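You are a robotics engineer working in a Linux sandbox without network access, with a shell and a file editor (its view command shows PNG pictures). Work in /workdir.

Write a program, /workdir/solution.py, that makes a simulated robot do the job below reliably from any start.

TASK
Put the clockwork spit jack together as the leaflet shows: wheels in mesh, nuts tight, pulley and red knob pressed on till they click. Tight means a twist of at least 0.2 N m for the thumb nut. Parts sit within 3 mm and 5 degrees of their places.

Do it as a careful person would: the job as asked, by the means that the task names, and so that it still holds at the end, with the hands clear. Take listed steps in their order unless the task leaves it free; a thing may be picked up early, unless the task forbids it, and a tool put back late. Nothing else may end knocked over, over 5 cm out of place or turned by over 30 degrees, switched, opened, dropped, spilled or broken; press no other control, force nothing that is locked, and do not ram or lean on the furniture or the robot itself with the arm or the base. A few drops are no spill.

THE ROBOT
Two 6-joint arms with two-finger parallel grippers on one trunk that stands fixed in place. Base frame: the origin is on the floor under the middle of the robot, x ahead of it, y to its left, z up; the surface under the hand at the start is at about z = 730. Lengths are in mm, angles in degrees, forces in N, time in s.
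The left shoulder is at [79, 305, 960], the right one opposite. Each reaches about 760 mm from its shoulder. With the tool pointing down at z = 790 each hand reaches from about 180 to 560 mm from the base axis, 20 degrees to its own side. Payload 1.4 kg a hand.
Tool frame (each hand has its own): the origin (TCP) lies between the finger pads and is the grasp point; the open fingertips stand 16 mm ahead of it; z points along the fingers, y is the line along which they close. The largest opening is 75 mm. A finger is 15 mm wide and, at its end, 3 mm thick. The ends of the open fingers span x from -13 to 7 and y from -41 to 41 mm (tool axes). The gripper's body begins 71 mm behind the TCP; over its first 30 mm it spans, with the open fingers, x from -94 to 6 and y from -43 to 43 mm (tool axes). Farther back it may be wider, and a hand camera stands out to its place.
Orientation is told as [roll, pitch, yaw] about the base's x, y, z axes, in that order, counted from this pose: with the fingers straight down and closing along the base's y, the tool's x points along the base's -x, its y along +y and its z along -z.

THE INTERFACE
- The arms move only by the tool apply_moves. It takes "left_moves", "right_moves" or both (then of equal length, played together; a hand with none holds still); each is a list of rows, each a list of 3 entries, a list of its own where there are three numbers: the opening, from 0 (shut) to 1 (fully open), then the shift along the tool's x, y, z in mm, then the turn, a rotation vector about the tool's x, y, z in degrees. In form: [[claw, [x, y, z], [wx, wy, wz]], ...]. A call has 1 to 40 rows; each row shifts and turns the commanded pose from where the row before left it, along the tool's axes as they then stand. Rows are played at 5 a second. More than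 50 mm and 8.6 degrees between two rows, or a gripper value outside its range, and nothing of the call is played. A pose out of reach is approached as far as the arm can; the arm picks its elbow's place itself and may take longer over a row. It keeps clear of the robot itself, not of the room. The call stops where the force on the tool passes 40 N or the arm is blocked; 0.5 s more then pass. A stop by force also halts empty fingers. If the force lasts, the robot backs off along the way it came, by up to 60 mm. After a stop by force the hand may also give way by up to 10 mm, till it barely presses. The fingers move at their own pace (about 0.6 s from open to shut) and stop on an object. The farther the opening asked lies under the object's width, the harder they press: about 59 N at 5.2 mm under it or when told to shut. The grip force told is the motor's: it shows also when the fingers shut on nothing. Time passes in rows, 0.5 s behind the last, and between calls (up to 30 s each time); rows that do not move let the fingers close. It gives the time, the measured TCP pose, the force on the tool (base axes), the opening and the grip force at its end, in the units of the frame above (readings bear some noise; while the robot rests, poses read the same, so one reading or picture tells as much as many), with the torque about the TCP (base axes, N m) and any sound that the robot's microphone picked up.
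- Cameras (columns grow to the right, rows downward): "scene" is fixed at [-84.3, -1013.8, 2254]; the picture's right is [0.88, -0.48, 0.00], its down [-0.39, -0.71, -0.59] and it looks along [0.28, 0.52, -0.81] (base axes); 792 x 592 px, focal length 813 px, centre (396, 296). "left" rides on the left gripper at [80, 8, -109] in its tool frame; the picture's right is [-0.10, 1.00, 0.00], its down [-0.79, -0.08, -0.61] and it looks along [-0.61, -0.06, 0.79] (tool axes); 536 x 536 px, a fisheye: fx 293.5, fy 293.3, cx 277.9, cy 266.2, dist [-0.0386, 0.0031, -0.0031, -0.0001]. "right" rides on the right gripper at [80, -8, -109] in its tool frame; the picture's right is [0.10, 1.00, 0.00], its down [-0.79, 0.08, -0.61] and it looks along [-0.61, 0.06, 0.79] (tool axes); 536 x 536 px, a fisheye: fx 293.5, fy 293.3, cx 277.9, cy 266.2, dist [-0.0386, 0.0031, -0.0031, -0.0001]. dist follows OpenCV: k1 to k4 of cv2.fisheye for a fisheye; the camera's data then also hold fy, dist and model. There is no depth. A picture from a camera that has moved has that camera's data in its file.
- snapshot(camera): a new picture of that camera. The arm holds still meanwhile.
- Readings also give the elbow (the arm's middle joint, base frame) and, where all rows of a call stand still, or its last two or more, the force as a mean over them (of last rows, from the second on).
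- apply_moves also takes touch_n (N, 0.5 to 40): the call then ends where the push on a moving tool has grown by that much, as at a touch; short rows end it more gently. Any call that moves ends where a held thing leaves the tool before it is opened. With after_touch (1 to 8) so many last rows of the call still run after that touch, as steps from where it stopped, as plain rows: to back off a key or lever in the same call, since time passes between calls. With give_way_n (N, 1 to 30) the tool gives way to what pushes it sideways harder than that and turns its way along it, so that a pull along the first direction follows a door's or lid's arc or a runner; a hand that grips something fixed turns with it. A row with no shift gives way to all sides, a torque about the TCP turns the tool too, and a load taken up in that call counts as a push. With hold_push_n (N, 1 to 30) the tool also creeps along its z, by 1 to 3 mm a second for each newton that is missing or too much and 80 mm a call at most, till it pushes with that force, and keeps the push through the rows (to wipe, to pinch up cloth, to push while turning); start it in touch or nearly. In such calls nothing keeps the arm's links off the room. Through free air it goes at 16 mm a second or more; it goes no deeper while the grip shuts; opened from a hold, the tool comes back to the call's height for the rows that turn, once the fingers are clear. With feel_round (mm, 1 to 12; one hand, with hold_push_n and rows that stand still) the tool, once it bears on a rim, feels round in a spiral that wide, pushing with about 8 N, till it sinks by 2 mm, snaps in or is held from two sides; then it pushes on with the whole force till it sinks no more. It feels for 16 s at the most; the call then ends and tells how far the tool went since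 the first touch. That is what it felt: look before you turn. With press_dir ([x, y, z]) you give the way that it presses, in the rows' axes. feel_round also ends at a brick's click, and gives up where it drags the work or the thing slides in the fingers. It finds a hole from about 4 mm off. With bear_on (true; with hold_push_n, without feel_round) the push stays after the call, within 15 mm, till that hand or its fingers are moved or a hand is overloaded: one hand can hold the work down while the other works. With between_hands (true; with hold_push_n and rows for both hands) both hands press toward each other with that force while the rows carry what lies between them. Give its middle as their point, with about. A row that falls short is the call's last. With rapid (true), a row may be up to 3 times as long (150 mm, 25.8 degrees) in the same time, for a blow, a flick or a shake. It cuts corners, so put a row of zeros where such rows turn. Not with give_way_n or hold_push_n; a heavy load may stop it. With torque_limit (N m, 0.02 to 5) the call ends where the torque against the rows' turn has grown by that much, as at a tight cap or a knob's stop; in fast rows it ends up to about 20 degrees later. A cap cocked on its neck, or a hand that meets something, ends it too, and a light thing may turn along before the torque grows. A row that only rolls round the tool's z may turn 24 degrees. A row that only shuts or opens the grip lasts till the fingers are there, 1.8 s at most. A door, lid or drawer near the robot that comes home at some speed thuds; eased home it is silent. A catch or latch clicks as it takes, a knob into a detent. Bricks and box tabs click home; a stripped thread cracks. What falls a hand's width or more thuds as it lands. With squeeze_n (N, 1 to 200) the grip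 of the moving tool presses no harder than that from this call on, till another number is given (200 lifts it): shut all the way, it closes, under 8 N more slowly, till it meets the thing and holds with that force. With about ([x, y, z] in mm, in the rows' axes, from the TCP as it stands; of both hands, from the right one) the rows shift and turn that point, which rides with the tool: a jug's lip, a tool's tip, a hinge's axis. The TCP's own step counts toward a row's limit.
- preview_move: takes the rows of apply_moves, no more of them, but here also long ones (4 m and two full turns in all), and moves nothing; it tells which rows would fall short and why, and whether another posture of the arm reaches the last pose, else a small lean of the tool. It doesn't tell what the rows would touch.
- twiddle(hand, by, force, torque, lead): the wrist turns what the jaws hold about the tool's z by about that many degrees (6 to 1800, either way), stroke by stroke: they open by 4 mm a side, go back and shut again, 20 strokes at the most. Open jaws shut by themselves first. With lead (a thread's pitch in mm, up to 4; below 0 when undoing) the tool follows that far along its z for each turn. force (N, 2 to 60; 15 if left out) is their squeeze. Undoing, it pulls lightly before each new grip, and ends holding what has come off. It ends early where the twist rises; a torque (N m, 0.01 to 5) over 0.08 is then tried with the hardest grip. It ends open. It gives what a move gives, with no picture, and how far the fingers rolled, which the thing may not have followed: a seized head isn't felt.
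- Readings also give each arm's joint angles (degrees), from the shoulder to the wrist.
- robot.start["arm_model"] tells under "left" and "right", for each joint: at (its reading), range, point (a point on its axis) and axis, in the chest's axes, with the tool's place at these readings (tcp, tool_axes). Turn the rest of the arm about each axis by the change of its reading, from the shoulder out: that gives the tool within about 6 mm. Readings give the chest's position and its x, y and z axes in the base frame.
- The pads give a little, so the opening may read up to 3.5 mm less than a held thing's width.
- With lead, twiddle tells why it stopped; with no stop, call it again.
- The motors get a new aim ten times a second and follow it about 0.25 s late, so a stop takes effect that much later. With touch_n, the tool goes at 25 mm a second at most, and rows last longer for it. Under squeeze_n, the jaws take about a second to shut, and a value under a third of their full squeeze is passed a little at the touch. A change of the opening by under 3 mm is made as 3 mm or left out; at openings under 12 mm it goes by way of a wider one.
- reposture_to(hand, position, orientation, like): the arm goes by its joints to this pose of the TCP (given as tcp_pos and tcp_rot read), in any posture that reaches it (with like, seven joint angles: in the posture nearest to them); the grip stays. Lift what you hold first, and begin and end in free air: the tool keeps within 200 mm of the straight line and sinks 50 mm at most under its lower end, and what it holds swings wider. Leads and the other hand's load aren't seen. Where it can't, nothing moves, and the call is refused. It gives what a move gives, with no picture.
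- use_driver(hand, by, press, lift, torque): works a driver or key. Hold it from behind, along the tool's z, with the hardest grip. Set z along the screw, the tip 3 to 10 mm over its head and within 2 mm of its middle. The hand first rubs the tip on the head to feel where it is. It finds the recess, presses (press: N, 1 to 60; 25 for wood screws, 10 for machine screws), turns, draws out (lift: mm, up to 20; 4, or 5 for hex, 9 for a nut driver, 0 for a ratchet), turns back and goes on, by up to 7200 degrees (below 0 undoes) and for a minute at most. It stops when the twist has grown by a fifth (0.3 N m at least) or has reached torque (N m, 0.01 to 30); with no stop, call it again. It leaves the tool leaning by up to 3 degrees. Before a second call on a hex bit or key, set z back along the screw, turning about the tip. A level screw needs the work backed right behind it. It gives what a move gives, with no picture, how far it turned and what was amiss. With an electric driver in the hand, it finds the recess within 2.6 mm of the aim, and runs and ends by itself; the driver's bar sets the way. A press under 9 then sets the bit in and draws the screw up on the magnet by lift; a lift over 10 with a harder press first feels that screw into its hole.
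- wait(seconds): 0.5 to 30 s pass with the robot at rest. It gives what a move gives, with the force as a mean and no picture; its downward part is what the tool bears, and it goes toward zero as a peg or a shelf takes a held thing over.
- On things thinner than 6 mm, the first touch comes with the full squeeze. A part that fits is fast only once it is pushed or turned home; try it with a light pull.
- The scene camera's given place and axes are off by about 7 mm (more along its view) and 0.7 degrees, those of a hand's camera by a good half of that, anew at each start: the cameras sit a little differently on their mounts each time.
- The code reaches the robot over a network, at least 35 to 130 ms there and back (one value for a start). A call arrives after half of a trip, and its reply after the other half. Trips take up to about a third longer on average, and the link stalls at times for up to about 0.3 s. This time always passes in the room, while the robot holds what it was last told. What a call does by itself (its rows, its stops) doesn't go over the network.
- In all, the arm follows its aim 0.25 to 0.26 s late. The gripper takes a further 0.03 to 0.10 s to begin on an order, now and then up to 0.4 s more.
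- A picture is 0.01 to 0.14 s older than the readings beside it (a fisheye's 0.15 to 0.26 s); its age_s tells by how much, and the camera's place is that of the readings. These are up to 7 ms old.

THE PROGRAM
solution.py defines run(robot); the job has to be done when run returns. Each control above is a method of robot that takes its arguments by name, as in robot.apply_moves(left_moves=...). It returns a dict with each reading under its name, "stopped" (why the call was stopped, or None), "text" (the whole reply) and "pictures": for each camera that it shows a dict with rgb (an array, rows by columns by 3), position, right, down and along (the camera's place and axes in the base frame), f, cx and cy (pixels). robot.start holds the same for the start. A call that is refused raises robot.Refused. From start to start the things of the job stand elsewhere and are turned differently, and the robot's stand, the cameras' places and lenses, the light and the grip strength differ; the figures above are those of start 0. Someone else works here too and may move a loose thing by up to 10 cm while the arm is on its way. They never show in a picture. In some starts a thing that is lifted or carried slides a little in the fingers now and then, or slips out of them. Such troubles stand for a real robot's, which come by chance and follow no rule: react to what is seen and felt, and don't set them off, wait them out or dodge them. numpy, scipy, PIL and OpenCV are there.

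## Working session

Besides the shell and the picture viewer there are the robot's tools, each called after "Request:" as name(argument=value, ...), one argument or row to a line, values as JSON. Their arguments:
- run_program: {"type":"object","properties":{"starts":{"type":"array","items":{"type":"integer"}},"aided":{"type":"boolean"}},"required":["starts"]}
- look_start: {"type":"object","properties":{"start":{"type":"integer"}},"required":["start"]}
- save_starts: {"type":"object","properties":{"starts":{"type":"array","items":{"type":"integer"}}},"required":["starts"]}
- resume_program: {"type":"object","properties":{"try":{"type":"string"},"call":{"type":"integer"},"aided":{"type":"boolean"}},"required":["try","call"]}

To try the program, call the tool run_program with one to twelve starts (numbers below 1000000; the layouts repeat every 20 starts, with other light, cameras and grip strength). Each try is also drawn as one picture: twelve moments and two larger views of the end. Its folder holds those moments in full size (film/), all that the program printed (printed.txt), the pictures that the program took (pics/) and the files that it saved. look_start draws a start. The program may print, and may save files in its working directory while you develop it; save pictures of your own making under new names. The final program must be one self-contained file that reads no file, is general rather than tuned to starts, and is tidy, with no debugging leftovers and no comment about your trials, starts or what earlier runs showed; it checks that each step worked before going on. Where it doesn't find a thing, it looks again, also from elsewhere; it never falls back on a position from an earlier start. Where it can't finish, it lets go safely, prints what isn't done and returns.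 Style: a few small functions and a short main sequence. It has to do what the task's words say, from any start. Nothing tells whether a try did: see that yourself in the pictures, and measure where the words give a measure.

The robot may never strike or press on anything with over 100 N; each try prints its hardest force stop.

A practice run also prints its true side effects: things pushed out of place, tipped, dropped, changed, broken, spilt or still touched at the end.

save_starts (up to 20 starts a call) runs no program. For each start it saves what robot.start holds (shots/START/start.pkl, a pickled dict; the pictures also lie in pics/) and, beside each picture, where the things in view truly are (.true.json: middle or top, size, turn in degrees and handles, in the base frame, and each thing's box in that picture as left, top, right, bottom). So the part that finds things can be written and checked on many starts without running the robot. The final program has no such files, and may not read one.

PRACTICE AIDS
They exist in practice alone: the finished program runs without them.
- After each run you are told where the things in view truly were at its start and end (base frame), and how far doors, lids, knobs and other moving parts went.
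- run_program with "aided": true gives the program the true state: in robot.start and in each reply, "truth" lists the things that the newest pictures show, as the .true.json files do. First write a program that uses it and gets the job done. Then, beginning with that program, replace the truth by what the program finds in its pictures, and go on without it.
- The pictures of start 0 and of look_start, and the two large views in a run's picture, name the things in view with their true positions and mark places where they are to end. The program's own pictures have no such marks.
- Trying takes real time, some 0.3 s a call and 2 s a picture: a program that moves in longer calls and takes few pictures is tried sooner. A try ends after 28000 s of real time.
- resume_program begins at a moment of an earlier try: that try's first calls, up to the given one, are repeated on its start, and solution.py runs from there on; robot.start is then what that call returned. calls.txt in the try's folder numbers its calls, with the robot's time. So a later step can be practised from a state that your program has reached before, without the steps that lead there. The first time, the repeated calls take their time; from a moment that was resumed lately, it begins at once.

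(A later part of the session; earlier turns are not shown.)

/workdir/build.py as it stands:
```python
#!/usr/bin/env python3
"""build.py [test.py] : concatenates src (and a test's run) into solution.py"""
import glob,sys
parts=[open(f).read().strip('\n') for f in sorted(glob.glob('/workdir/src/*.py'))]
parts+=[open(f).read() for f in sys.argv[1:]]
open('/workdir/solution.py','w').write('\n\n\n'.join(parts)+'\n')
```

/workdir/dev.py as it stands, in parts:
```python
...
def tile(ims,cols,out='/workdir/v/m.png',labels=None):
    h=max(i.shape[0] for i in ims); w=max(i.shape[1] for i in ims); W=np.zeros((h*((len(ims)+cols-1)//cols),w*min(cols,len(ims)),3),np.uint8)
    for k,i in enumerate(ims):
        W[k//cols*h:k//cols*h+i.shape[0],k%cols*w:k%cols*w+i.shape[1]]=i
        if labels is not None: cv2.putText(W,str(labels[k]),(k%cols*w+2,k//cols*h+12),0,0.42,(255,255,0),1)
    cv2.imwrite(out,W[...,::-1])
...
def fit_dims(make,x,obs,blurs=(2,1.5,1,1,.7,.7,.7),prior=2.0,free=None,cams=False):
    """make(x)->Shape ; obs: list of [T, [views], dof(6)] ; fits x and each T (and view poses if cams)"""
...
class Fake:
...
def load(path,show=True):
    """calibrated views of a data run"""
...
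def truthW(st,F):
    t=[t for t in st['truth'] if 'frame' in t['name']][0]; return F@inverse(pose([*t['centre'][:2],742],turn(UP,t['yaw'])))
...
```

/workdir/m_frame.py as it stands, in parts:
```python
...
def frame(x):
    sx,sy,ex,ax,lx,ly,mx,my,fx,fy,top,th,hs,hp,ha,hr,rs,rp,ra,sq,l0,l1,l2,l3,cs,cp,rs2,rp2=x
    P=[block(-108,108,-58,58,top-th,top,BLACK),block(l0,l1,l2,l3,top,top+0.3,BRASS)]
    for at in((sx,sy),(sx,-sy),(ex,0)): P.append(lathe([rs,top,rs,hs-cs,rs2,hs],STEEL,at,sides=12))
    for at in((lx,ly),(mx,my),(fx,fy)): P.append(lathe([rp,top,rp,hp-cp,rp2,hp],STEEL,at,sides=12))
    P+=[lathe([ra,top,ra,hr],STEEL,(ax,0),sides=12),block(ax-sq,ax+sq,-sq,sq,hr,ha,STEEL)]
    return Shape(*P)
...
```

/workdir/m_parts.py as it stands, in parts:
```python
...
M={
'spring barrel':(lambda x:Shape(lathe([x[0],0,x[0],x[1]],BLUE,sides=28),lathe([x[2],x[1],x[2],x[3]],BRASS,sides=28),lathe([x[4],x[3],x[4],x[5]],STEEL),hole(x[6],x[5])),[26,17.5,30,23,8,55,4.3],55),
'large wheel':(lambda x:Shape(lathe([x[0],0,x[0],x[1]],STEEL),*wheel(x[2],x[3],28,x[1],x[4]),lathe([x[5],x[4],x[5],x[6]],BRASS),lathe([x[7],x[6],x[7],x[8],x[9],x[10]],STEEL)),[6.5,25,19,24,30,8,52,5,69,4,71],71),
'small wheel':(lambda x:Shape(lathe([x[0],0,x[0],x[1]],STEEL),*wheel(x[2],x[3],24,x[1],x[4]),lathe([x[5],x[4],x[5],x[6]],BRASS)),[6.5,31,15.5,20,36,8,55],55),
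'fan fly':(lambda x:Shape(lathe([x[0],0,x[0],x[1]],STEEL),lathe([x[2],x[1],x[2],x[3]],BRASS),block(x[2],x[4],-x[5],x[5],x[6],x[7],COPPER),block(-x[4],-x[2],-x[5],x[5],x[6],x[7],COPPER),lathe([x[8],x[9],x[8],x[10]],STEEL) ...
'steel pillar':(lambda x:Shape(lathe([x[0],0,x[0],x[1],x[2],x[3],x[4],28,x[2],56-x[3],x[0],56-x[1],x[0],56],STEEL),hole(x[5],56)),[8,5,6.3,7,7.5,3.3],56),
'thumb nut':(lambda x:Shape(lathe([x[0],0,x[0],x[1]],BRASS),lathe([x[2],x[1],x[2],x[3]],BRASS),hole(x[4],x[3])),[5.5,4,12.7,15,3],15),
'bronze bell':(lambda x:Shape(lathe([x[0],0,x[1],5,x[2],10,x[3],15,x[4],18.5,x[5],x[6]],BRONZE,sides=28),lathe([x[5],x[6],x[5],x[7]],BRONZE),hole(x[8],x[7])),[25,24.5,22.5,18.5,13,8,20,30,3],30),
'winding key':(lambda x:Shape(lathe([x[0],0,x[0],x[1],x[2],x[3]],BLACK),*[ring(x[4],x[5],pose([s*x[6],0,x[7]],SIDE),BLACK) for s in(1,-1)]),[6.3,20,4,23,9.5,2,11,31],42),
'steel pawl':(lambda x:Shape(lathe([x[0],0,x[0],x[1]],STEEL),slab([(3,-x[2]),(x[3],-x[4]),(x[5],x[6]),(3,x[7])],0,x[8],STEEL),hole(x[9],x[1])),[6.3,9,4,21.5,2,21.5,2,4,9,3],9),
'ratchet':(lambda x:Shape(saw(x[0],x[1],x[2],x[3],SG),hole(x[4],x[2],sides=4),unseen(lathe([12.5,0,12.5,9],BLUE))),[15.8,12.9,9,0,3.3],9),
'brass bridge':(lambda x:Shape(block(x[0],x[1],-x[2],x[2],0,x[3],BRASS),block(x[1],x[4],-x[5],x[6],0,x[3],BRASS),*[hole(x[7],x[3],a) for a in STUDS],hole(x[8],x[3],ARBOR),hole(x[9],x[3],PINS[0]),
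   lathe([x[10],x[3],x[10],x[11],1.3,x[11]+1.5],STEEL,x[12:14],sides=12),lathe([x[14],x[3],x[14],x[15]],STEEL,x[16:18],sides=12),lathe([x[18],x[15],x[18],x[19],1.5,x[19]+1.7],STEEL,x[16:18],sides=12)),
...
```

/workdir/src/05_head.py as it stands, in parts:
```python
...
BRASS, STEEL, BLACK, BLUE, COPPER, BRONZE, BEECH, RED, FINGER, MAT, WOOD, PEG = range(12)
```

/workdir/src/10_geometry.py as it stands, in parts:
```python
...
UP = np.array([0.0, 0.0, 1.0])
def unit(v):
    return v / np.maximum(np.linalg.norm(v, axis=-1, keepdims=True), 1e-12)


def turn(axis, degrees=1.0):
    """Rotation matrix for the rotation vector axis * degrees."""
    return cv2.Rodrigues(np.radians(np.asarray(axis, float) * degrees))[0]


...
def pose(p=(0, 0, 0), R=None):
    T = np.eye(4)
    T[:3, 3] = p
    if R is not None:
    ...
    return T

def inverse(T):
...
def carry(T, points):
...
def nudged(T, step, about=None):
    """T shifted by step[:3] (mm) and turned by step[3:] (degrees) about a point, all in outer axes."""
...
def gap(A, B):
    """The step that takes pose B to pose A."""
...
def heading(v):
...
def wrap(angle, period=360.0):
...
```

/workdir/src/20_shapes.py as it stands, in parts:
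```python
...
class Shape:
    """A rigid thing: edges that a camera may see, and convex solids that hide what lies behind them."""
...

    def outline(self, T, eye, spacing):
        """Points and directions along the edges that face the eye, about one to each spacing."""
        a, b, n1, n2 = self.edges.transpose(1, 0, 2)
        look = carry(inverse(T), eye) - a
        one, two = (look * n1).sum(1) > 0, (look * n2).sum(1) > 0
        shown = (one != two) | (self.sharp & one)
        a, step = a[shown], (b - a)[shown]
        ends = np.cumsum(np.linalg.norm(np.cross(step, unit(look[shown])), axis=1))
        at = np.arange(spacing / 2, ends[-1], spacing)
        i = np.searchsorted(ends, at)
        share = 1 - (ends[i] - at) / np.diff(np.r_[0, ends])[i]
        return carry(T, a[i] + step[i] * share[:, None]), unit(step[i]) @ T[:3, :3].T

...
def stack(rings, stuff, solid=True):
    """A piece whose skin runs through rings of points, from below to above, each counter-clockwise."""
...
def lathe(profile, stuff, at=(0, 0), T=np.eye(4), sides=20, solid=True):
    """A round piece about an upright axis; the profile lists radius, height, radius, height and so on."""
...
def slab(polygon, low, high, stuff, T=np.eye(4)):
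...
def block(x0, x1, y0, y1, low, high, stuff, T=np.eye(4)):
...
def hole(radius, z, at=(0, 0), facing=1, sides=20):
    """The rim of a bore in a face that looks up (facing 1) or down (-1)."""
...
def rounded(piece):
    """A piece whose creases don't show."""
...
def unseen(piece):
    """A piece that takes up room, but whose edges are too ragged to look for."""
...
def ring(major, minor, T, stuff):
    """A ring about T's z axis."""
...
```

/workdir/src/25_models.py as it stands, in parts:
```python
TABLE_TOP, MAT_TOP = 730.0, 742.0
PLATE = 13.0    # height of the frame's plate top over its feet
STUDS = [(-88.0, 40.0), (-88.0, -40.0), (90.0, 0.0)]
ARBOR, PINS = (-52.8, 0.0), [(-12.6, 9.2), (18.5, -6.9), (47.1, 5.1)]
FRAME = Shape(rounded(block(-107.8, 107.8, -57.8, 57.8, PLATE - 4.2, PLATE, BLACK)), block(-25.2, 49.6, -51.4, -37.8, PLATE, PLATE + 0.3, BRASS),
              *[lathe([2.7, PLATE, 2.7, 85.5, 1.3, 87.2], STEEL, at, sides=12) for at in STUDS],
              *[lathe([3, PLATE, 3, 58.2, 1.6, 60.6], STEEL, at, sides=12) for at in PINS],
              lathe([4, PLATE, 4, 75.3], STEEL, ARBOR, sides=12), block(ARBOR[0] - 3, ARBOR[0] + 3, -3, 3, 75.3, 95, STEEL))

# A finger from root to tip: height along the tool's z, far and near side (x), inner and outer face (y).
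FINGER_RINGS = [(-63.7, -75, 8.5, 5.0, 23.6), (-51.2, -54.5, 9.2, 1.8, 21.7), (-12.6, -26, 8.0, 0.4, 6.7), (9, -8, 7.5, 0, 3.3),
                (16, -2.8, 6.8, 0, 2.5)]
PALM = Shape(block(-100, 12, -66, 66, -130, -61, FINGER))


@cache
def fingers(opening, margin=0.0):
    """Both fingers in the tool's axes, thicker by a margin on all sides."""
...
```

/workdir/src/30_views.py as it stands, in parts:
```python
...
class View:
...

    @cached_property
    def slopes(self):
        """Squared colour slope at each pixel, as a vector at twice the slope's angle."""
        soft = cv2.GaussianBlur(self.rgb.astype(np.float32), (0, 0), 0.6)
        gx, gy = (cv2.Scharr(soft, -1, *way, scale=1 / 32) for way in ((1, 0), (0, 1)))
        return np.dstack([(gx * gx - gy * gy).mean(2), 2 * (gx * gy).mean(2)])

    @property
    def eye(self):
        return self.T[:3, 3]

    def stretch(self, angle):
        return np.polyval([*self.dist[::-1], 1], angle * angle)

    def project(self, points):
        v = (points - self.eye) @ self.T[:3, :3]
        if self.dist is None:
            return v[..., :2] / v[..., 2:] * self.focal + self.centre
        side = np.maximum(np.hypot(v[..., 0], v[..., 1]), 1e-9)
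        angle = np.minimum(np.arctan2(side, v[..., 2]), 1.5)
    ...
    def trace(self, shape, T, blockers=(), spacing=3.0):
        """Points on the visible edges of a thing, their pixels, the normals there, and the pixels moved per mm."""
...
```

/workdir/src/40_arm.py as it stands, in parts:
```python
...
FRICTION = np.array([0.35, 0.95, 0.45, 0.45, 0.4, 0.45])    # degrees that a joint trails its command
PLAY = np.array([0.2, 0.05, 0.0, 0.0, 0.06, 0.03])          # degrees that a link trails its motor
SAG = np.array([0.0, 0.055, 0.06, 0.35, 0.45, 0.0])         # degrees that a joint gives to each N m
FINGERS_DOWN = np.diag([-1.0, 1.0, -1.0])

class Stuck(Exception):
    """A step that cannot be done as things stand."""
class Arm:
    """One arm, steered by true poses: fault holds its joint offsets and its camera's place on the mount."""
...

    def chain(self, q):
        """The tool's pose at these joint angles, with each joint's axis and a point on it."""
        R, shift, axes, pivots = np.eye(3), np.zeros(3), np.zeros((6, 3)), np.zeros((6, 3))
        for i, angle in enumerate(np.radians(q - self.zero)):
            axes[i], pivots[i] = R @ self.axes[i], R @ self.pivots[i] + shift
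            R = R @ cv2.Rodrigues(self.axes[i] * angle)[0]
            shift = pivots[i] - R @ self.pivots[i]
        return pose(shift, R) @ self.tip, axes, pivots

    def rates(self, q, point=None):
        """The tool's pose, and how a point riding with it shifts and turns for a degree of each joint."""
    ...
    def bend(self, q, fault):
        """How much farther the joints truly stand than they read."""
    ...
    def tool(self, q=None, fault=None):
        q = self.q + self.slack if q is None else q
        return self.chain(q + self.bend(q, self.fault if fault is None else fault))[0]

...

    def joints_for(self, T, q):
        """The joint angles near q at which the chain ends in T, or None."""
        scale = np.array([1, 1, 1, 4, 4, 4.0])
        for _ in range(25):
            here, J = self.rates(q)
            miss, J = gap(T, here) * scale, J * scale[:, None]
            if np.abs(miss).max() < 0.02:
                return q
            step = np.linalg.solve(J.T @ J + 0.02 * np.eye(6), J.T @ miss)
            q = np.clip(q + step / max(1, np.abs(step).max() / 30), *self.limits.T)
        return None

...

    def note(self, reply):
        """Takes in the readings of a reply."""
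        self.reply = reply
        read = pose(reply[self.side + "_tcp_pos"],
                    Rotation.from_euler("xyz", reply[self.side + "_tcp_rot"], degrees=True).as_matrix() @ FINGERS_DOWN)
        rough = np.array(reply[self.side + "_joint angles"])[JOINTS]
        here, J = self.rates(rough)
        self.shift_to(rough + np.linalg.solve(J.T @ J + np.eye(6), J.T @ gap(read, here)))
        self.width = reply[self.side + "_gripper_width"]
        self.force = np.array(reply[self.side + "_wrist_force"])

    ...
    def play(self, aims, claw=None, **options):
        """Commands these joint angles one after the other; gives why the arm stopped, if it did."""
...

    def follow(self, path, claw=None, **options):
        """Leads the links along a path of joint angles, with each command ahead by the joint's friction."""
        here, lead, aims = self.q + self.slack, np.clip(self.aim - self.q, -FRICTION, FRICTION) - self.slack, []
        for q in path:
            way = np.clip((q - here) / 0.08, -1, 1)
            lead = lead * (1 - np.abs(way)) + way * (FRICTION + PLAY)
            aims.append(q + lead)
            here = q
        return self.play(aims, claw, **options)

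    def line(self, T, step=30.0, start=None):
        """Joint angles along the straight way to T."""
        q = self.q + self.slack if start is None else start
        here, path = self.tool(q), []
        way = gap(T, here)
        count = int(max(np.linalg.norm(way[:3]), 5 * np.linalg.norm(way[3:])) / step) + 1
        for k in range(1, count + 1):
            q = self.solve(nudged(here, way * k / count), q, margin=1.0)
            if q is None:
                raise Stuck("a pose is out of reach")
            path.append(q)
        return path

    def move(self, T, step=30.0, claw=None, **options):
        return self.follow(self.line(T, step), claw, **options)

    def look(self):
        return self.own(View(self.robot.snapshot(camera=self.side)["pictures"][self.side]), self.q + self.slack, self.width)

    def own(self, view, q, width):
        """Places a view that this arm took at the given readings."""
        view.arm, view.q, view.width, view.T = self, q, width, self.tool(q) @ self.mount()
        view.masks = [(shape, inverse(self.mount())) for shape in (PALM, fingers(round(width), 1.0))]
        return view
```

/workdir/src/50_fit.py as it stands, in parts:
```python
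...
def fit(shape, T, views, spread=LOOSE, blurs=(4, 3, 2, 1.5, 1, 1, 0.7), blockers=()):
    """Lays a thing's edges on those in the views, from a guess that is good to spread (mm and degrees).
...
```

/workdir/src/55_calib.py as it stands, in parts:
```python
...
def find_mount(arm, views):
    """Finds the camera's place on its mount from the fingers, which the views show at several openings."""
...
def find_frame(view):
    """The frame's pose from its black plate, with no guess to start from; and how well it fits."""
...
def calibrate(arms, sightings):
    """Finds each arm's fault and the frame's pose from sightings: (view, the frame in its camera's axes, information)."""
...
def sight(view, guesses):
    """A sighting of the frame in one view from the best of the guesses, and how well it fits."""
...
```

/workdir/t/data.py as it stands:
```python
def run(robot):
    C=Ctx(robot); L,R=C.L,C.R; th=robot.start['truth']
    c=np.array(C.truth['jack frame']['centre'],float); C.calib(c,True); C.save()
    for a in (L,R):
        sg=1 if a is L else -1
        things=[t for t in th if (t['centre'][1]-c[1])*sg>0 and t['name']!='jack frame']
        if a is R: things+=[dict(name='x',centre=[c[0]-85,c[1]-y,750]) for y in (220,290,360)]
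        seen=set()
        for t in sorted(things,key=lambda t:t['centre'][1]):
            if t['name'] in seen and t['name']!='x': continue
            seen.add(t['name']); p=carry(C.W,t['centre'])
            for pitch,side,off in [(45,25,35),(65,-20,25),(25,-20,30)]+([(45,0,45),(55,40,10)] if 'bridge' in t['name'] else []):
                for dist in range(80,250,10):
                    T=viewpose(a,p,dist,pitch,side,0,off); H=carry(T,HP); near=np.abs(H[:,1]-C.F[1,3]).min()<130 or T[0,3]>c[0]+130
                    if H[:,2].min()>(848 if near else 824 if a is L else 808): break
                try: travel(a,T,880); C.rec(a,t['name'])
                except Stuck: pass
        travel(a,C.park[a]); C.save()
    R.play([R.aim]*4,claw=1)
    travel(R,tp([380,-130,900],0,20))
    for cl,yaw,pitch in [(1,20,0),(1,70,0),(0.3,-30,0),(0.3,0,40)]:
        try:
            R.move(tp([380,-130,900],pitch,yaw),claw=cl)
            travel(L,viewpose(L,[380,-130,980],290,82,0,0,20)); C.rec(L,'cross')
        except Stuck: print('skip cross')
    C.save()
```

View /workdir/v/m.png

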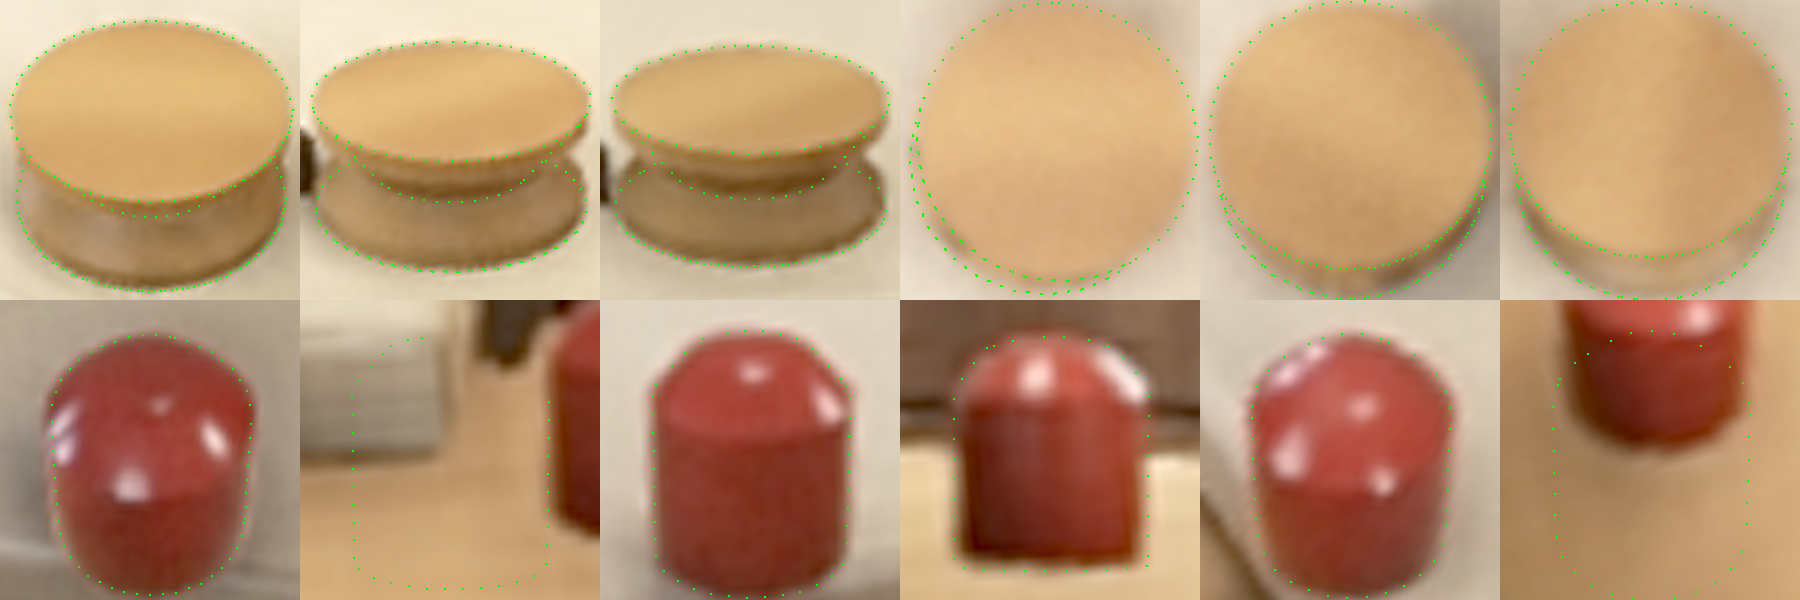

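```bash
cd /workdir && python3 - <<'E'
s=open('src/10_geometry.py').read()
s+='''

def spin(axis, degrees, vectors):
    """Each vector turned about one unit axis by its own angle."""
    angle, vectors = np.radians(degrees)[..., None], np.asarray(vectors, float)
    along = (vectors @ axis)[..., None] * axis
    return along + (vectors - along) * np.cos(angle) + np.cross(axis, vectors) * np.sin(angle)


def spun(axis, a, b):
    """The angles about a unit axis that take the vectors a toward the vectors b."""
    return np.degrees(np.arctan2(np.cross(a, b) @ axis, (a * b).sum(-1) - (a @ axis) * (b @ axis)))


def raised(T, height):
    return pose([0, 0, height]) @ T
'''
open('src/10_geometry.py','w').write(s)
s=open('src/20_shapes.py').read()
s=s.replace('''    def outline(self''','''    def distance(self, points):
        """About how far points in the thing's own axes lie outside it."""
        heights = self.planes[:, :3].astype(np.float32) @ points.T.astype(np.float32) - self.planes[:, 3:].astype(np.float32)
        return np.maximum.reduceat(heights, self.first).min(0)

    @cached_property
    def skin(self):
        """Points all over the surface, some 3 mm apart."""
        grid = np.stack(np.meshgrid(*[np.arange(a + 1, b, 3.0) for a, b in zip(self.corners.min(0), self.corners.max(0))]), -1)
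        grid = np.concatenate([layer[np.abs(self.distance(layer) + 1.5) < 1.5] for layer in grid.reshape(len(grid), -1, 3)])
        points = np.concatenate([self.corners, *[np.linspace(a, b, int(np.linalg.norm(b - a) / 3) + 2) for a, b in self.edges[:, :2]], grid])
        return points[np.unique(np.round(points / 2.5), axis=0, return_index=True)[1]]

    def outline(self''')
open('src/20_shapes.py','w').write(s)
s=open('src/25_models.py').read()
a,b=s.split('# A finger from root to tip')
a=a.rstrip()+'''
MAT_SHAPE = Shape(rounded(block(-125, 125, -450, 450, -12, 0, MAT)))
DECK = PLATE + 56 + 4.9    # height of the bridge's top
PAWL_PIN, BELL_POST = (-80.1, -8.1), (44.5, 0.0)
ON_EDGE = turn([1, 0, 0], 90)


def wheel(inner, root, tip, low, high):
    return [lathe([root, low, root, high], BRASS, sides=28), hole(inner, high), unseen(lathe([tip, low + 1, tip, high - 1], BRASS, solid=False))]


def saw(tip, root, height):
    outline = [radius * turn(UP, 30 * k + lead)[:, 0] for k in range(12) for radius, lead in ((root, -1), (tip, 0))]
    return stack([np.add(outline, z * UP) for z in (0, height)], BLUE, solid=False)


BARREL = Shape(lathe([26.3, 0, 26.3, 18], BLUE, sides=28), lathe([29.4, 18, 29.4, 23.5], BRASS, sides=28), lathe([8, 23.5, 8, 55], STEEL),
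               hole(4, 55), unseen(lathe([34, 19, 34, 23], BRASS, solid=False)))
LARGE_WHEEL = Shape(lathe([6.3, 0, 6.3, 27], STEEL), unseen(lathe([10.5, 18, 10.5, 24], STEEL)), *wheel(19, 23.3, 28, 27, 31),
                    lathe([7.8, 31, 7.8, 55], BRASS), lathe([4.9, 55, 4.9, 69, 3.6, 71], STEEL))
SMALL_WHEEL = Shape(lathe([6.3, 0, 6.3, 34], STEEL), unseen(lathe([10.5, 26, 10.5, 32], STEEL)), *wheel(15, 19.3, 24, 34, 38),
                    lathe([7.8, 38, 7.8, 55], BRASS))
FLY = Shape(lathe([6.2, 0, 6.2, 43], STEEL), unseen(lathe([10.5, 33, 10.5, 40], STEEL)), lathe([6.2, 43, 6.2, 55], BRASS),
            block(6.2, 21.2, -0.9, 0.9, 43, 55, COPPER), block(-21.2, -6.2, -0.9, 0.9, 43, 55, COPPER))
PILLAR = Shape(lathe([7.9, 0, 7.9, 5, 6.3, 7, 6.3, 14, 7.6, 28, 6.3, 42, 6.3, 49, 7.9, 51, 7.9, 56], STEEL), hole(3.3, 56), hole(3.3, 0, facing=-1))
BRIDGE = Shape(block(-102, -72.1, -51.8, 51.8, 0, 4.9, BRASS), block(-72.1, 104.3, -18.4, 18.9, 0, 4.9, BRASS),
               *[hole(3.5, 4.9, at) for at in STUDS], hole(4.5, 4.9, ARBOR), hole(5.9, 4.9, PINS[0]),
               lathe([2.5, 4.9, 2.5, 16.5, 1.3, 18], STEEL, PAWL_PIN, sides=12), lathe([4.8, 4.9, 4.8, 26.2], STEEL, BELL_POST, sides=12),
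               lathe([2.9, 26.2, 2.9, 43.5, 1.5, 45.2], STEEL, BELL_POST, sides=12))
NUT = Shape(lathe([6, 0, 6, 4], BRASS), lathe([12.6, 4, 12.6, 15], BRASS), hole(3, 15), hole(3, 0, facing=-1))
RATCHET = Shape(saw(15.8, 13.2, 9), unseen(lathe([13, 0, 13, 9], BLUE)), hole(3.7, 9, sides=4), hole(3.7, 0, facing=-1, sides=4))
PAWL = Shape(lathe([6, 0, 6, 9], STEEL), slab([(4, -4), (22.3, -1.5), (22.3, 1.5), (4, 4)], 0, 9, STEEL), hole(2.9, 9), hole(2.9, 0, facing=-1))
KEY = Shape(lathe([6.2, 0, 6.2, 20, 4, 24], BLACK), *[ring(9, 2.3, pose([x, 0, 31.2], ON_EDGE), BLACK) for x in (-11.1, 11.1)])
PULLEY = Shape(lathe([15.1, 0, 15.1, 1.2, 10.5, 6.5, 15.1, 11.8, 15.1, 13], BEECH, sides=24), hole(5, 0, facing=-1))
BELL = Shape(lathe([24.7, 0, 24.2, 5, 22.7, 10, 19, 15, 12.5, 18.5, 7.9, 19.6], BRONZE, sides=28), lathe([7.9, 19.6, 7.9, 30.4], BRONZE), hole(3.1, 30.4))
KNOB = Shape(lathe([6.6, 0, 6.6, 12, 4.4, 14.8, 1.8, 15.7], RED), hole(3, 0, facing=-1))

'''
b=b.replace('''PALM = Shape(block(-100, 12, -66, 66, -130, -61, FINGER))
''','''PALM = Shape(block(-100, 12, -66, 66, -130, -61, FINGER))
WRIST = Shape(block(-96, 9, -62, 62, -105, -61, FINGER), lathe([45, -260, 45, -105], FINGER, (-44, 0), sides=8),
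              block(0, 70, -20, 20, -150, -115, FINGER), block(62, 106, -28, 28, -140, -95, FINGER))
''')
open('src/25_models.py','w').write(a+'# A finger from root to tip'+b)
s=open('src/40_arm.py').read()
i=s.index('    def joints_for'); j=s.index('    def note')
s=s[:i]+'''    def joints_for(self, poses):
        """The joint angles at which the chain ends in each of the poses, and their least distance from a limit."""
        (e1, n, _, _, e5, e6), (p1, p2, p3, p4, p5, p6) = self.axes, self.pivots
        wrist, M = p6 + e6 * ((p5 - p6) @ e6), poses @ inverse(self.tip)
        goal = M[:, :3, :3] @ wrist + M[:, :3, 3]
        yaw = spun(e1, wrist - p1, goal - p1)
        goal, ahead, aside = (spin(e1, -yaw, v) for v in (goal - p1, M[:, :3, :3] @ e6, M[:, :3, :3] @ e5))
        pitch = spun(n, e5, np.cross(n, ahead) * np.sign(np.cross(n, e6) @ e5))
        lean = spun(e5, e6, spin(n, -pitch, ahead))
        roll = spun(e6, e5, spin(e5, -lean, spin(n, -pitch, aside)))
        upper, fore, span = (v - (v @ n)[..., None] * n for v in (p3 - p2, p4 - p3, goal + p1 - p2 - spin(n, pitch, wrist - p4)))
        cosine = ((span ** 2).sum(1) - upper @ upper - fore @ fore) / (2 * np.linalg.norm(upper) * np.linalg.norm(fore))
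        elbow = np.degrees(np.arccos(np.clip(cosine, -1, 1))) * np.sign(spun(n, upper, fore)) - spun(n, upper, fore)
        shoulder = spun(n, upper + spin(n, elbow, fore), span)
        q = wrap(self.zero + np.c_[yaw, shoulder, elbow, pitch - shoulder - elbow, lean, roll])
        return q, np.minimum(q - self.limits[:, 0] - [0, 0, STRETCH, 0, 0, 0], self.limits[:, 1] - q).min(1)

    def ease(self, poses):
        """By how many degrees the joints keep off their limits at each of these true poses."""
        q = self.joints_for(poses)[0] - self.fault[:6] - SAG * [0, 5, 3, 1, 0, 0]
        return np.minimum(q - self.limits[:, 0] - [0, 0, STRETCH, 0, 0, 0], self.limits[:, 1] - q).min(1)

    def solve(self, T):
        """The readings at which the tool truly stands at T."""
        if self.ease(T[None])[0] < 0:
            raise Stuck("a pose is out of reach")
        q = self.joints_for(T[None])[0][0]
        here, J = self.rates(q)
        q = q + np.linalg.solve(J.T @ J + 0.01 * np.eye(6), J.T @ gap(T, here))
        return q - self.bend(q, self.fault)

'''+s[j:]
s=s.replace('''        q = wrap(self.zero + np.c_[yaw, shoulder, elbow, pitch - shoulder - elbow, lean, roll])
        return q, np.minimum(q - self.limits[:, 0] - [0, 0, STRETCH, 0, 0, 0], self.limits[:, 1] - q).min(1)
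''','''        return wrap(self.zero + np.c_[yaw, shoulder, elbow, pitch - shoulder - elbow, lean, roll])
''').replace(", and their least distance from a limit.",".").replace("self.joints_for(poses)[0] -","self.joints_for(poses) -").replace("self.joints_for(T[None])[0][0]","self.joints_for(T[None])[0]")
s=s.replace("FINGERS_DOWN =","STRETCH = 16    # degrees that the elbow stays bent\nFINGERS_DOWN =",1)
i=s.index('    def follow'); j=s.index('    def look')
s=s[:i]+'''    def follow(self, path, claw=None, **options):
        """Leads the links along a path of joint angles, with each command ahead by the joint's friction."""
        self.aim = self.q + np.clip(self.aim - self.q, -FRICTION, FRICTION)
        here, lead, aims = self.joints, self.aim - self.joints, []
        for q in path:
            way = np.clip((q - here) / 0.08, -1, 1)
            lead = lead * (1 - np.abs(way)) + way * (FRICTION + PLAY)
            aims.append(q + lead)
            here = q
        return self.play(aims, claw, **options)

    def line(self, T, step=30.0, start=None, about=np.zeros(3)):
        """Joint angles along the way to T on which a point of the tool goes straight."""
        here, T = (X @ pose(about) for X in (self.tool() if start is None else start, T))
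        way = gap(T, here)
        count = int(max(np.linalg.norm(way[:3]), 5 * np.linalg.norm(way[3:])) / step) + 1
        return [self.solve(nudged(here, way * k / count) @ pose(-about)) for k in range(1, count + 1)]

    def move(self, T, step=30.0, claw=None, **options):
        return self.follow(self.line(T, step), claw, **options)

    def settle(self, T, within=0.5, about=np.zeros(3), tries=4):
        """Repeats the command till a point of the tool rests near its place; gives what is still missing."""
        for k in range(tries + 1):
            miss = carry(T, about) - carry(self.tool(), about)
            if k == tries or np.linalg.norm(miss * [1, 1, 0.5]) < within:
                return miss
            self.follow([self.solve(T)])

    def grip(self, opening, **options):
        """Sets the fingers' opening (mm) with the arm at rest."""
        self.play([self.aim], float(np.clip(opening / 75, 0, 1)), **options)

'''+s[j:]
s=s.replace("q = self.q + self.slack if q is None else q","q = self.joints if q is None else q").replace("self.q + self.slack, self.width)","self.joints, self.width)")
s=s.replace('''    def chain(self, q):''','''    @property
    def joints(self):
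        return self.q + self.slack

    def chain(self, q):''')
open('src/40_arm.py','w').write(s)
E
cat > src/60_bench.py <<'E'
# ---------------------------------------------------------------- what stands where, and ways round it

class Thing:
    def __init__(self, shape, T, kind=None):
        self.shape, self.T, self.kind, self.seat = shape, T, kind, None

    @property
    def middle(self):
        return carry(self.T, self.shape.middle)


class Bench:
    """The robot's picture of the table."""

    def __init__(self, robot):
        self.robot, self.arms = robot, [Arm(robot, "left"), Arm(robot, "right")]
        self.mat, self.frame, self.things = pose([530, 0, MAT_TOP]), None, []

    def ground(self, points, margin=0.0):
        """The height of mat or table under each point."""
        on_mat = (np.abs(carry(inverse(self.mat), points)[..., :2]) < MAT_SHAPE.corners.max(0)[:2] + margin).all(-1)
        return np.where(on_mat, MAT_TOP, TABLE_TOP)

    def cloud(self, without=()):
        return np.concatenate([carry(t.T, t.shape.skin) for t in self.things if t not in without] + [np.zeros((0, 3))])

    def room(self, shape, T, cloud, enough=25.0):
        """The least distance from a shape at T to the ground, the leaflet and the points of the cloud."""
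        corners = carry(T, shape.corners)
        behind = carry(inverse(self.mat), corners)
        least = min((corners[:, 2] - self.ground(corners, 3)).min(), (LEAFLET_FOOT + LEAFLET_LEAN * behind[:, 2] - behind[:, 0]).min(), enough)
        near = cloud[((cloud > corners.min(0) - enough) & (cloud < corners.max(0) + enough)).all(1)]
        return min(least, shape.distance(carry(inverse(T), near)).min()) if len(near) else least

    def hand_room(self, T, opening, cloud, held=None):
        """The same for a hand with its load, which is a shape and its pose in the tool's axes."""
        shapes = [(fingers(round(opening)), T), (WRIST, T)] + ([(held[0], T @ held[1])] if held else [])
        return min(self.room(shape, X, cloud) for shape, X in shapes)

    def route(self, arm, goal, held=None, opening=None):
        """A free path of joint angles to the goal: straight if it can be, else over the top."""
        cloud, here, opening = self.cloud(), arm.tool(), arm.width if opening is None else opening
        need = min(18, *(self.hand_room(T, opening, cloud, held) - 1.5 for T in (here, goal)))
        perch = pose(arm.base + [330, 0, 40], turn([0, 1, 0], -25) @ FINGERS_DOWN)
        for level, between in [(level, between) for between in ([], [perch]) for level in (0, 830, 860, 890, 920, 960, 1000)]:
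            try:
                over = [eased(arm, raised(T, max(0, level - T[2, 3]))) for T in (here, goal)]
                stops = [arm.joints, *arm.line(over[0], start=here)][:1 if over[0][2, 3] < here[2, 3] + 1 else None]
                stops += [arm.solve(T) for T in between + over[1:]] + (arm.line(goal, start=over[1]) if over[1][2, 3] > goal[2, 3] + 1 else [])
            except Stuck:
                continue
            path = [q for a, b in zip(stops, stops[1:]) for q in np.linspace(a, b, int(np.abs(b - a) @ STRIDE) + 2)[1:]]
            if all(self.hand_room(arm.tool(q), opening, cloud, held) >= need for q in path):
                return path
        raise Stuck("there is no free way for the hand")

    def go(self, arm, goal, held=None, opening=None):
        """Takes the hand to the goal through free air."""
        for _ in range(3):
            path = self.route(arm, goal, held, max(arm.width, opening or 0))
            arm.follow(path + path[-1:], None if opening is None else opening / 75)
            if np.linalg.norm(gap(arm.tool(), goal) * [1, 1, 1, 3, 3, 3]) < 12:
                return
        raise Stuck("the arm doesn't get to its place")


LEAFLET_FOOT, LEAFLET_LEAN = 150.0, 0.3    # from the mat's middle; mm back for each mm up
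STRIDE = np.array([0.22, 0.22, 0.2, 0.16, 0.14, 0.13])    # rows for each degree of a joint


def eased(arm, T):
    """T, or where the arm can't reach it the nearest pose drawn in and leaning outward."""
    outward = unit((T[:3, 3] - arm.base) * [1, 1, 0])
    tries = np.array([nudged(T, np.r_[-k * outward, np.cross(outward, UP) * k / 2]) for k in range(0, 80, 4)])
    return tries[np.argmax(arm.ease(tries) > 1)]
E
cat > _t.py <<'E'
from dev import *
st=pickle.load(open('shots/3/start.pkl','rb')); B=Bench(Fake(st)); rng=np.random.default_rng(0)
for a in B.arms:
    Q=rng.uniform([-60,-30,30,-80,10,-110],[60,60,150,80,170,110],(200,6)); T=np.array([a.chain(q)[0] for q in Q]); t=time.time(); Q2=a.joints_for(T); print(time.time()-t,np.percentile(np.abs(Q2-Q).max(1),[50,90,100]))
    print(max(np.abs(gap(a.tool(a.solve(X)),X)).max() for X in T[a.ease(T)>3][:50]))
t=time.time(); print([len(s.skin) for s in (FRAME,BARREL,BRIDGE,KEY,NUT,PILLAR)],time.time()-t)
B.things=[Thing(FRAME,pose([506,0,742],turn(UP,-90)))]; c=B.cloud(); t=time.time(); print(B.hand_room(pose([506,0,850],FINGERS_DOWN),40,c),time.time()-t)
t=time.time(); print(len(B.route(B.arms[0],pose([406,0,800],FINGERS_DOWN))),time.time()-t)
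# mat size
for r in ('009_start3','009_start13'):
    st,log,A,F,S=load('runs/'+r,False); vs=[l['v'] for l in log if l['v'].eye[2]>880]
    for v in vs: v.key=None
    T,sc,_=fit(MAT_SHAPE,F@pose([0,0,0],turn(UP,90))@pose([-7,0,0]),vs,np.array([10,10,2,.3,.3,2]),(8,6,4,3,2,2))
    o=[[T,vs,[3,3,1,.2,.2,1],[(FRAME,F)]]]; x=fit_dims(lambda x:Shape(rounded(block(-x[0],x[0],-x[1],x[1],-x[2],0,MAT))),[125,450,12],o,(12,8,6,4,3,2,1.5,1,1),prior=8); print(x,gap(inverse(truthW(st,F))@o[0][0],np.eye(4)))
E
python3 _t.py
```

```text
0.0007936954498291016 [  0.01   0.02 180.09]
0.08822939641981975
0.0007631778717041016 [  0.     0.01 206.68]
0.11194465343032789
[7254, 2117, 2829, 498, 273, 503] 0.11460494995117188
25.0 0.0013453960418701172
20 0.018956661224365234
score 0.5292192840616544 sd [0.1  0.13 0.33]
[124.62 443.32   6.25] [492.94 -25.52 742.55   0.24  -0.13  -0.  ]
score 0.5900729624469857 sd [0.09 0.11 0.29]
[124.32 444.09   5.77] [493.17 -24.93 742.04   0.    -0.53   0.2 ]
```

```bash
cd /workdir && sed -i 's/block(-125, 125, -450, 450, -12, 0, MAT)/block(-124.5, 124.5, -443.7, 443.7, -12, 0, MAT)/' src/25_models.py && sed -i 's/LEAFLET_FOOT, LEAFLET_LEAN = 150.0/LEAFLET_FOOT, LEAFLET_LEAN = 160.0/' src/60_bench.py && cat > t/common.py <<'E'
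import pickle,time,sys,io,glob,traceback
np.set_printoptions(precision=1,suppress=True,linewidth=200)
G=globals()
class Rec:
    def __init__(s,robot,n=0): s.r=robot; s.start=robot.start; s.Refused=robot.Refused; s.n=n; s.f=open('log.txt','w',buffering=1); s.truth=robot.start.get('truth') or []; G['LOG']=s
    def say(s,*a): print(f'[{s.n}]',*a,file=s.f)
    def __getattr__(s,name):
        def call(**k):
            r=getattr(s.r,name)(**k); s.n+=name!='preview_move'
            if r.get('truth'): s.truth=r['truth']
            if name!='snapshot':
                side=k.get('hand') or ('left' if 'left_moves' in k else 'right'); o={a:b for a,b in k.items() if 'moves' not in a}
                extra=[l for l in r['text'].split('\n') if l and not l.startswith(('left_','right_','clock','chest','truth'))]
                s.say(name[:5],side[0],len(k.get(side+'_moves',[])),o or '',r.get(side+'_tcp_pos'),'F',r.get(side+'_wrist_force'),'M',r.get(side+'_torque'),'w',r.get(side+'_gripper_width'),r.get(side+'_gripper_force'),' | '.join(extra)[:400])
            return r
        return call
def say(*a): LOG.say('##',*a)
class Pk(pickle.Pickler):
    def persistent_id(s,o):
        if isinstance(o,(Rec,)): return 'LOG'
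        if isinstance(o,(type,Shape)) or type(o).__name__=='Kind':
            for k,v in G.items():
                if v is o: return k
            if type(o).__name__=='Kind': return 'kind:'+o.name
class Upk(pickle.Unpickler):
    def persistent_load(s,k): return [x for x in KINDS if x.name==k[5:]][0] if k.startswith('kind:') else G[k]
def keep(name,o):
    Pk(open(f'{name}.pk','wb')).dump((LOG.n,o)); say('checkpoint',name)
def back(robot,path):
    Rec(robot); LOG.n,o=Upk(open(path,'rb')).load(); return o
def tp(p,pitch,yaw,roll=0): return pose(p,turn(UP,yaw)@turn([0,1,0],-pitch)@turn(UP,roll)@FINGERS_DOWN)
def viewpose(a,target,dist,pitch,side=0,roll=0,off=8):
    az=heading(np.array(target)-a.base)+side
    T=tp([0,0,0],pitch,az,roll); d=T[:3,:3]@[-np.sin(np.radians(off)),0,np.cos(np.radians(off))]
    T[:3,3]=np.array(target)-d*dist-T[:3,:3]@a.lens[:3,3]
    return T
SHAPES={'jack frame':FRAME,'spring barrel':BARREL,'large wheel':LARGE_WHEEL,'small wheel':SMALL_WHEEL,'fan fly':FLY,'steel pillar':PILLAR,'brass bridge':BRIDGE,'ratchet':RATCHET,'steel pawl':PAWL,'winding key':KEY,'bronze bell':BELL,'thumb nut':NUT,'boxwood pulley':PULLEY}
def park(B,a): B.go(a,tp([300,np.sign(a.base[1])*470,930],10,np.sign(a.base[1])*20))
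def setup(robot):
    B=Bench(Rec(robot)); th=robot.start['truth']; t=[t for t in th if t['name']=='jack frame'][0]; c=np.array(t['centre'],float); F0=pose([*c[:2],MAT_TOP],turn(UP,t['yaw']))
    br=[t for t in th if 'bridge' in t['name']][0]['centre']; B.mat=pose([br[0]-41,br[1]+324,MAT_TOP])
    for t in th:
        S=SHAPES.get(t['name'])
        if S is not None: R=turn(UP,t['yaw']); B.things.append(Thing(S,pose(t['centre']-R@S.middle*[1,1,1],R))); B.things[-1].name=t['name']; B.things[-1].tilt=t.get('tilt',0)
    B.frame=[t for t in B.things if t.shape is FRAME][0]; B.frame.T=F0; V=[]; S=[]
    for a in B.arms: park(B,a)
    for a in B.arms:
        B.go(a,tp([470,a.base[1]*1.1,900],10,0)); vs=[a.look()]; a.grip(15); vs.append(a.look()); find_mount(a,vs); n=0
        for dist,pitch,side,roll in [(300,15,0,0),(230,40,20,0),(260,20,0,-50),(330,45,0,50),(230,35,-25,30),(400,20,0,0),(260,55,0,-30),(380,60,20,10),(220,50,-20,-10),(300,35,0,-40),(350,35,-20,60),(250,5,0,40),(420,45,-10,0),(300,60,-20,20)]:
            T=viewpose(a,c-[0,0,20],dist,pitch,side,roll,14)
            if n>=6 or a.ease(T[None])[0]<6 or B.hand_room(T,20,B.cloud())<24: continue
            B.go(a,T); V.append(a.look()); n+=1
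        park(B,a)
    for v in V:
        T,sc,H=find_frame(v.arm.own(v,v.q,v.width))
        if sc>.45: S.append((v,inverse(v.T)@T,H))
    for it in range(3):
        F,m,sd=calibrate(B.arms,S); old={x[0]:x[1] for x in S}; R=[sight(v.arm.own(v,v.q,v.width),[F]+([v.T@old[v]] if v in old else [])) for v in V]; S=[r[0] for r in R if r[1]>.45]
    F,m,sd=calibrate(B.arms,S); B.W=F@inverse(F0); B.mat=B.W@B.mat; say('calib',m)
    for t in B.things: t.T=B.W@t.T
    return B
def snap(v,c,half,things,name):
    c=np.array(c,float); z=unit(c-v.eye); x=unit(np.cross(z,UP)) if abs(z[2])<0.97 else unit(np.cross(v.T[:3,1],z)); y=np.cross(z,x); scale=200/half
    a,b=np.meshgrid((np.arange(400)-200)/scale,(np.arange(400)-200)/scale); im=cv2.remap(v.rgb,v.project(c+a[...,None]*x+b[...,None]*y).astype(np.float32),None,cv2.INTER_CUBIC)
    im=(255*(im/255)**.65).astype(np.uint8); L=np.linalg.norm(c-v.eye)
    for k,(s,T) in enumerate(things):
        for p in v.trace(s,T,[t for j,t in enumerate(things) if j!=k],2.5)[0]-v.eye:
            u=int(round(p@x/(p@z)*L*scale+200)); w=int(round(p@y/(p@z)*L*scale+200))
            if 0<=u<399 and 0<=w<399: im[w:w+2,u:u+2]=[(0,255,0),(255,0,255),(0,255,255),(255,0,0)][k%4]
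    cv2.putText(im,f'{LOG.n} {name}',(2,14),0,.5,(255,255,0),1); G['NS']=G.get('NS',0)+1; cv2.imwrite(f'x{NS:03d}.jpg',im[...,::-1])
E
cat > sheet.py <<'E'
import sys,glob,cv2
from dev import tile
f=sorted(glob.glob(f'/workdir/runs/{sys.argv[1]}/x*.jpg')); sl=eval('slice('+sys.argv[2].replace(':',',')+')') if len(sys.argv)>2 else slice(None)
f=f[sl]; n=len(f); sc=1 if n<=12 else .75 if n<=24 else .6; cols=4 if n<=12 else 6 if n<=24 else 8
tile([cv2.resize(cv2.imread(x)[...,::-1],None,fx=sc,fy=sc,interpolation=cv2.INTER_AREA) for x in f],cols); print(n)
E
cat > t/e1.py <<'E'
def run(robot):
    B=setup(robot); keep('cal',B); L,R=B.arms; F=B.frame.T
    mid=np.r_[np.mean(PINS[:2],0),44]; yaw=heading(F[:3,:3]@np.r_[np.subtract(PINS[1],PINS[0]),0])+90
    T=tp(carry(F,mid),22,yaw); B.go(L,raised(T,70),opening=53); L.move(T,15); say(L.settle(T,1))
    L.grip(0,squeeze_n=60); v=L.look(); snap(v,T[:3,3],90,[(FRAME,F)],'grip'); a0=L.aim; T0=L.chain(a0)[0]
    for h in range(10,71,10):
        L.play([L.joints_for(raised(T0,h)[None])[0]]); say(h,gap(L.tool(),T),L.force)
    v=L.look(); X,sc,_=fit(FRAME,L.tool()@inverse(T)@F,[v]); snap(v,T[:3,3],90,[(FRAME,X)],'up'); say(sc,gap(X,F))
    goal=pose([300,-10,900],T[:3,:3]); L.move(raised(L.tool(),900-L.tool()[2,3])); L.move(goal); 
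    v=L.look(); X,sc,_=fit(FRAME,L.tool()@inverse(T)@F,[v]); snap(v,goal[:3,3],90,[(FRAME,X)],'there'); say(sc,gap(X,F))
    goal[2,3]=T[2,3]-12+15; L.move(goal,15); goal[2,3]-=15; L.move(goal,3); L.play([L.joints_for(raised(L.chain(L.aim)[0],-10)[None])[0]]); L.grip(53)
    L.move(raised(L.tool(),90)); L.look()
E
python3 build.py t/common.py t/e1.py
```

```text
(no output)
```

Request:
run_program(
  starts=[13],
  aided=true,
)

```text
start 13: the program crashed; ended at 160 s after 58 calls; force stops 0; side effects: spit jack base is still touched; picture: runs/010_start13/film.png
truly, at the start (base frame, mm): jack frame middle [506.0, -23.0, 790.0], turned -90.0 degrees; spring barrel middle [489.0, 155.0, 769.0], turned -90.0 degrees; large wheel middle [469.0, 247.0, 777.0], turned -90.0 degrees; small wheel middle [584.0, 221.0, 769.0], turned 133.0 degrees; fan fly middle [416.0, 355.0, 769.0], turned 105.0 degrees; steel pillar middle [401.0, 202.0, 770.0], turned 177.0 degrees; steel pillar middle [460.0, 414.0, 770.0], turned 67.0 degrees; steel pillar middle [474.0, 335.0, 770.0], turned -135.0 degrees; brass bridge middle [534.0, -349.0, 776.0], turned -90.0 degrees; ratchet middle [557.0, 315.0, 746.0], turned -61.0 degrees; steel pawl middle [555.0, 374.0, 746.0], turned 53.0 degrees; winding key middle [426.0, -473.0, 751.0], turned -156.0 degrees; bronze bell middle [466.0, -193.0, 757.0], turned -90.0 degrees; thumb nut middle [359.0, -430.0, 740.0], turned -80.0 degrees; thumb nut middle [358.0, -108.0, 740.0], turned 75.0 degrees; thumb nut middle [383.0, 22.0, 749.0], turned -4.0 degrees
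truly, at the end (base frame, mm): jack frame middle [478.0, -7.0, 804.0], turned -89.0 degrees; spring barrel middle [489.0, 155.0, 769.0], turned -90.0 degrees; large wheel middle [469.0, 247.0, 777.0], turned -90.0 degrees; small wheel middle [584.0, 221.0, 769.0], turned 133.0 degrees; fan fly middle [416.0, 355.0, 769.0], turned 105.0 degrees; steel pillar middle [401.0, 202.0, 770.0], turned 177.0 degrees; steel pillar middle [474.0, 335.0, 770.0], turned -135.0 degrees; brass bridge middle [534.0, -349.0, 776.0], turned -90.0 degrees; winding key middle [426.0, -473.0, 751.0], turned -156.0 degrees; bronze bell middle [466.0, -193.0, 757.0], turned -90.0 degrees; thumb nut middle [359.0, -430.0, 740.0], turned -80.0 degrees; thumb nut middle [358.0, -108.0, 740.0], turned 76.0 degrees; thumb nut middle [383.0, 22.0, 749.0], turned -4.0 degrees; boxwood pulley middle [393.0, -251.0, 748.0], turned 127.0 degrees; bell knob middle [358.0, -479.0, 738.0], turned 128.0 degrees; cream parts board middle [494.0, -25.0, 743.0], turned -90.0 degrees
Traceback (most recent call last):
  File "solution.py", line 796, in run
    goal=pose([300,-10,900],T[:3,:3]); L.move(raised(L.tool(),900-L.tool()[2,3])); L.move(goal);
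                                       ~~~~~~^^^^^^^^^^^^^^^^^^^^^^^^^^^^^^^^^^^^
  File "solution.py", line 510, in move
    return self.follow(self.line(T, step), claw, **options)
                       ~~~~~~~~~^^^^^^^^^
  File "solution.py", line 507, in line
    return [self.solve(nudged(here, way * k / count) @ pose(-about)) for k in range(1, count + 1)]
            ~~~~~~~~~~^^^^^^^^^^^^^^^^^^^^^^^^^^^^^^^^^^^^^^^^^^^^^^
  File "solution.py", line 453, in solve
    raise Stuck("a pose is out of reach")
<run_path>.Stuck: a pose is out of reach
```

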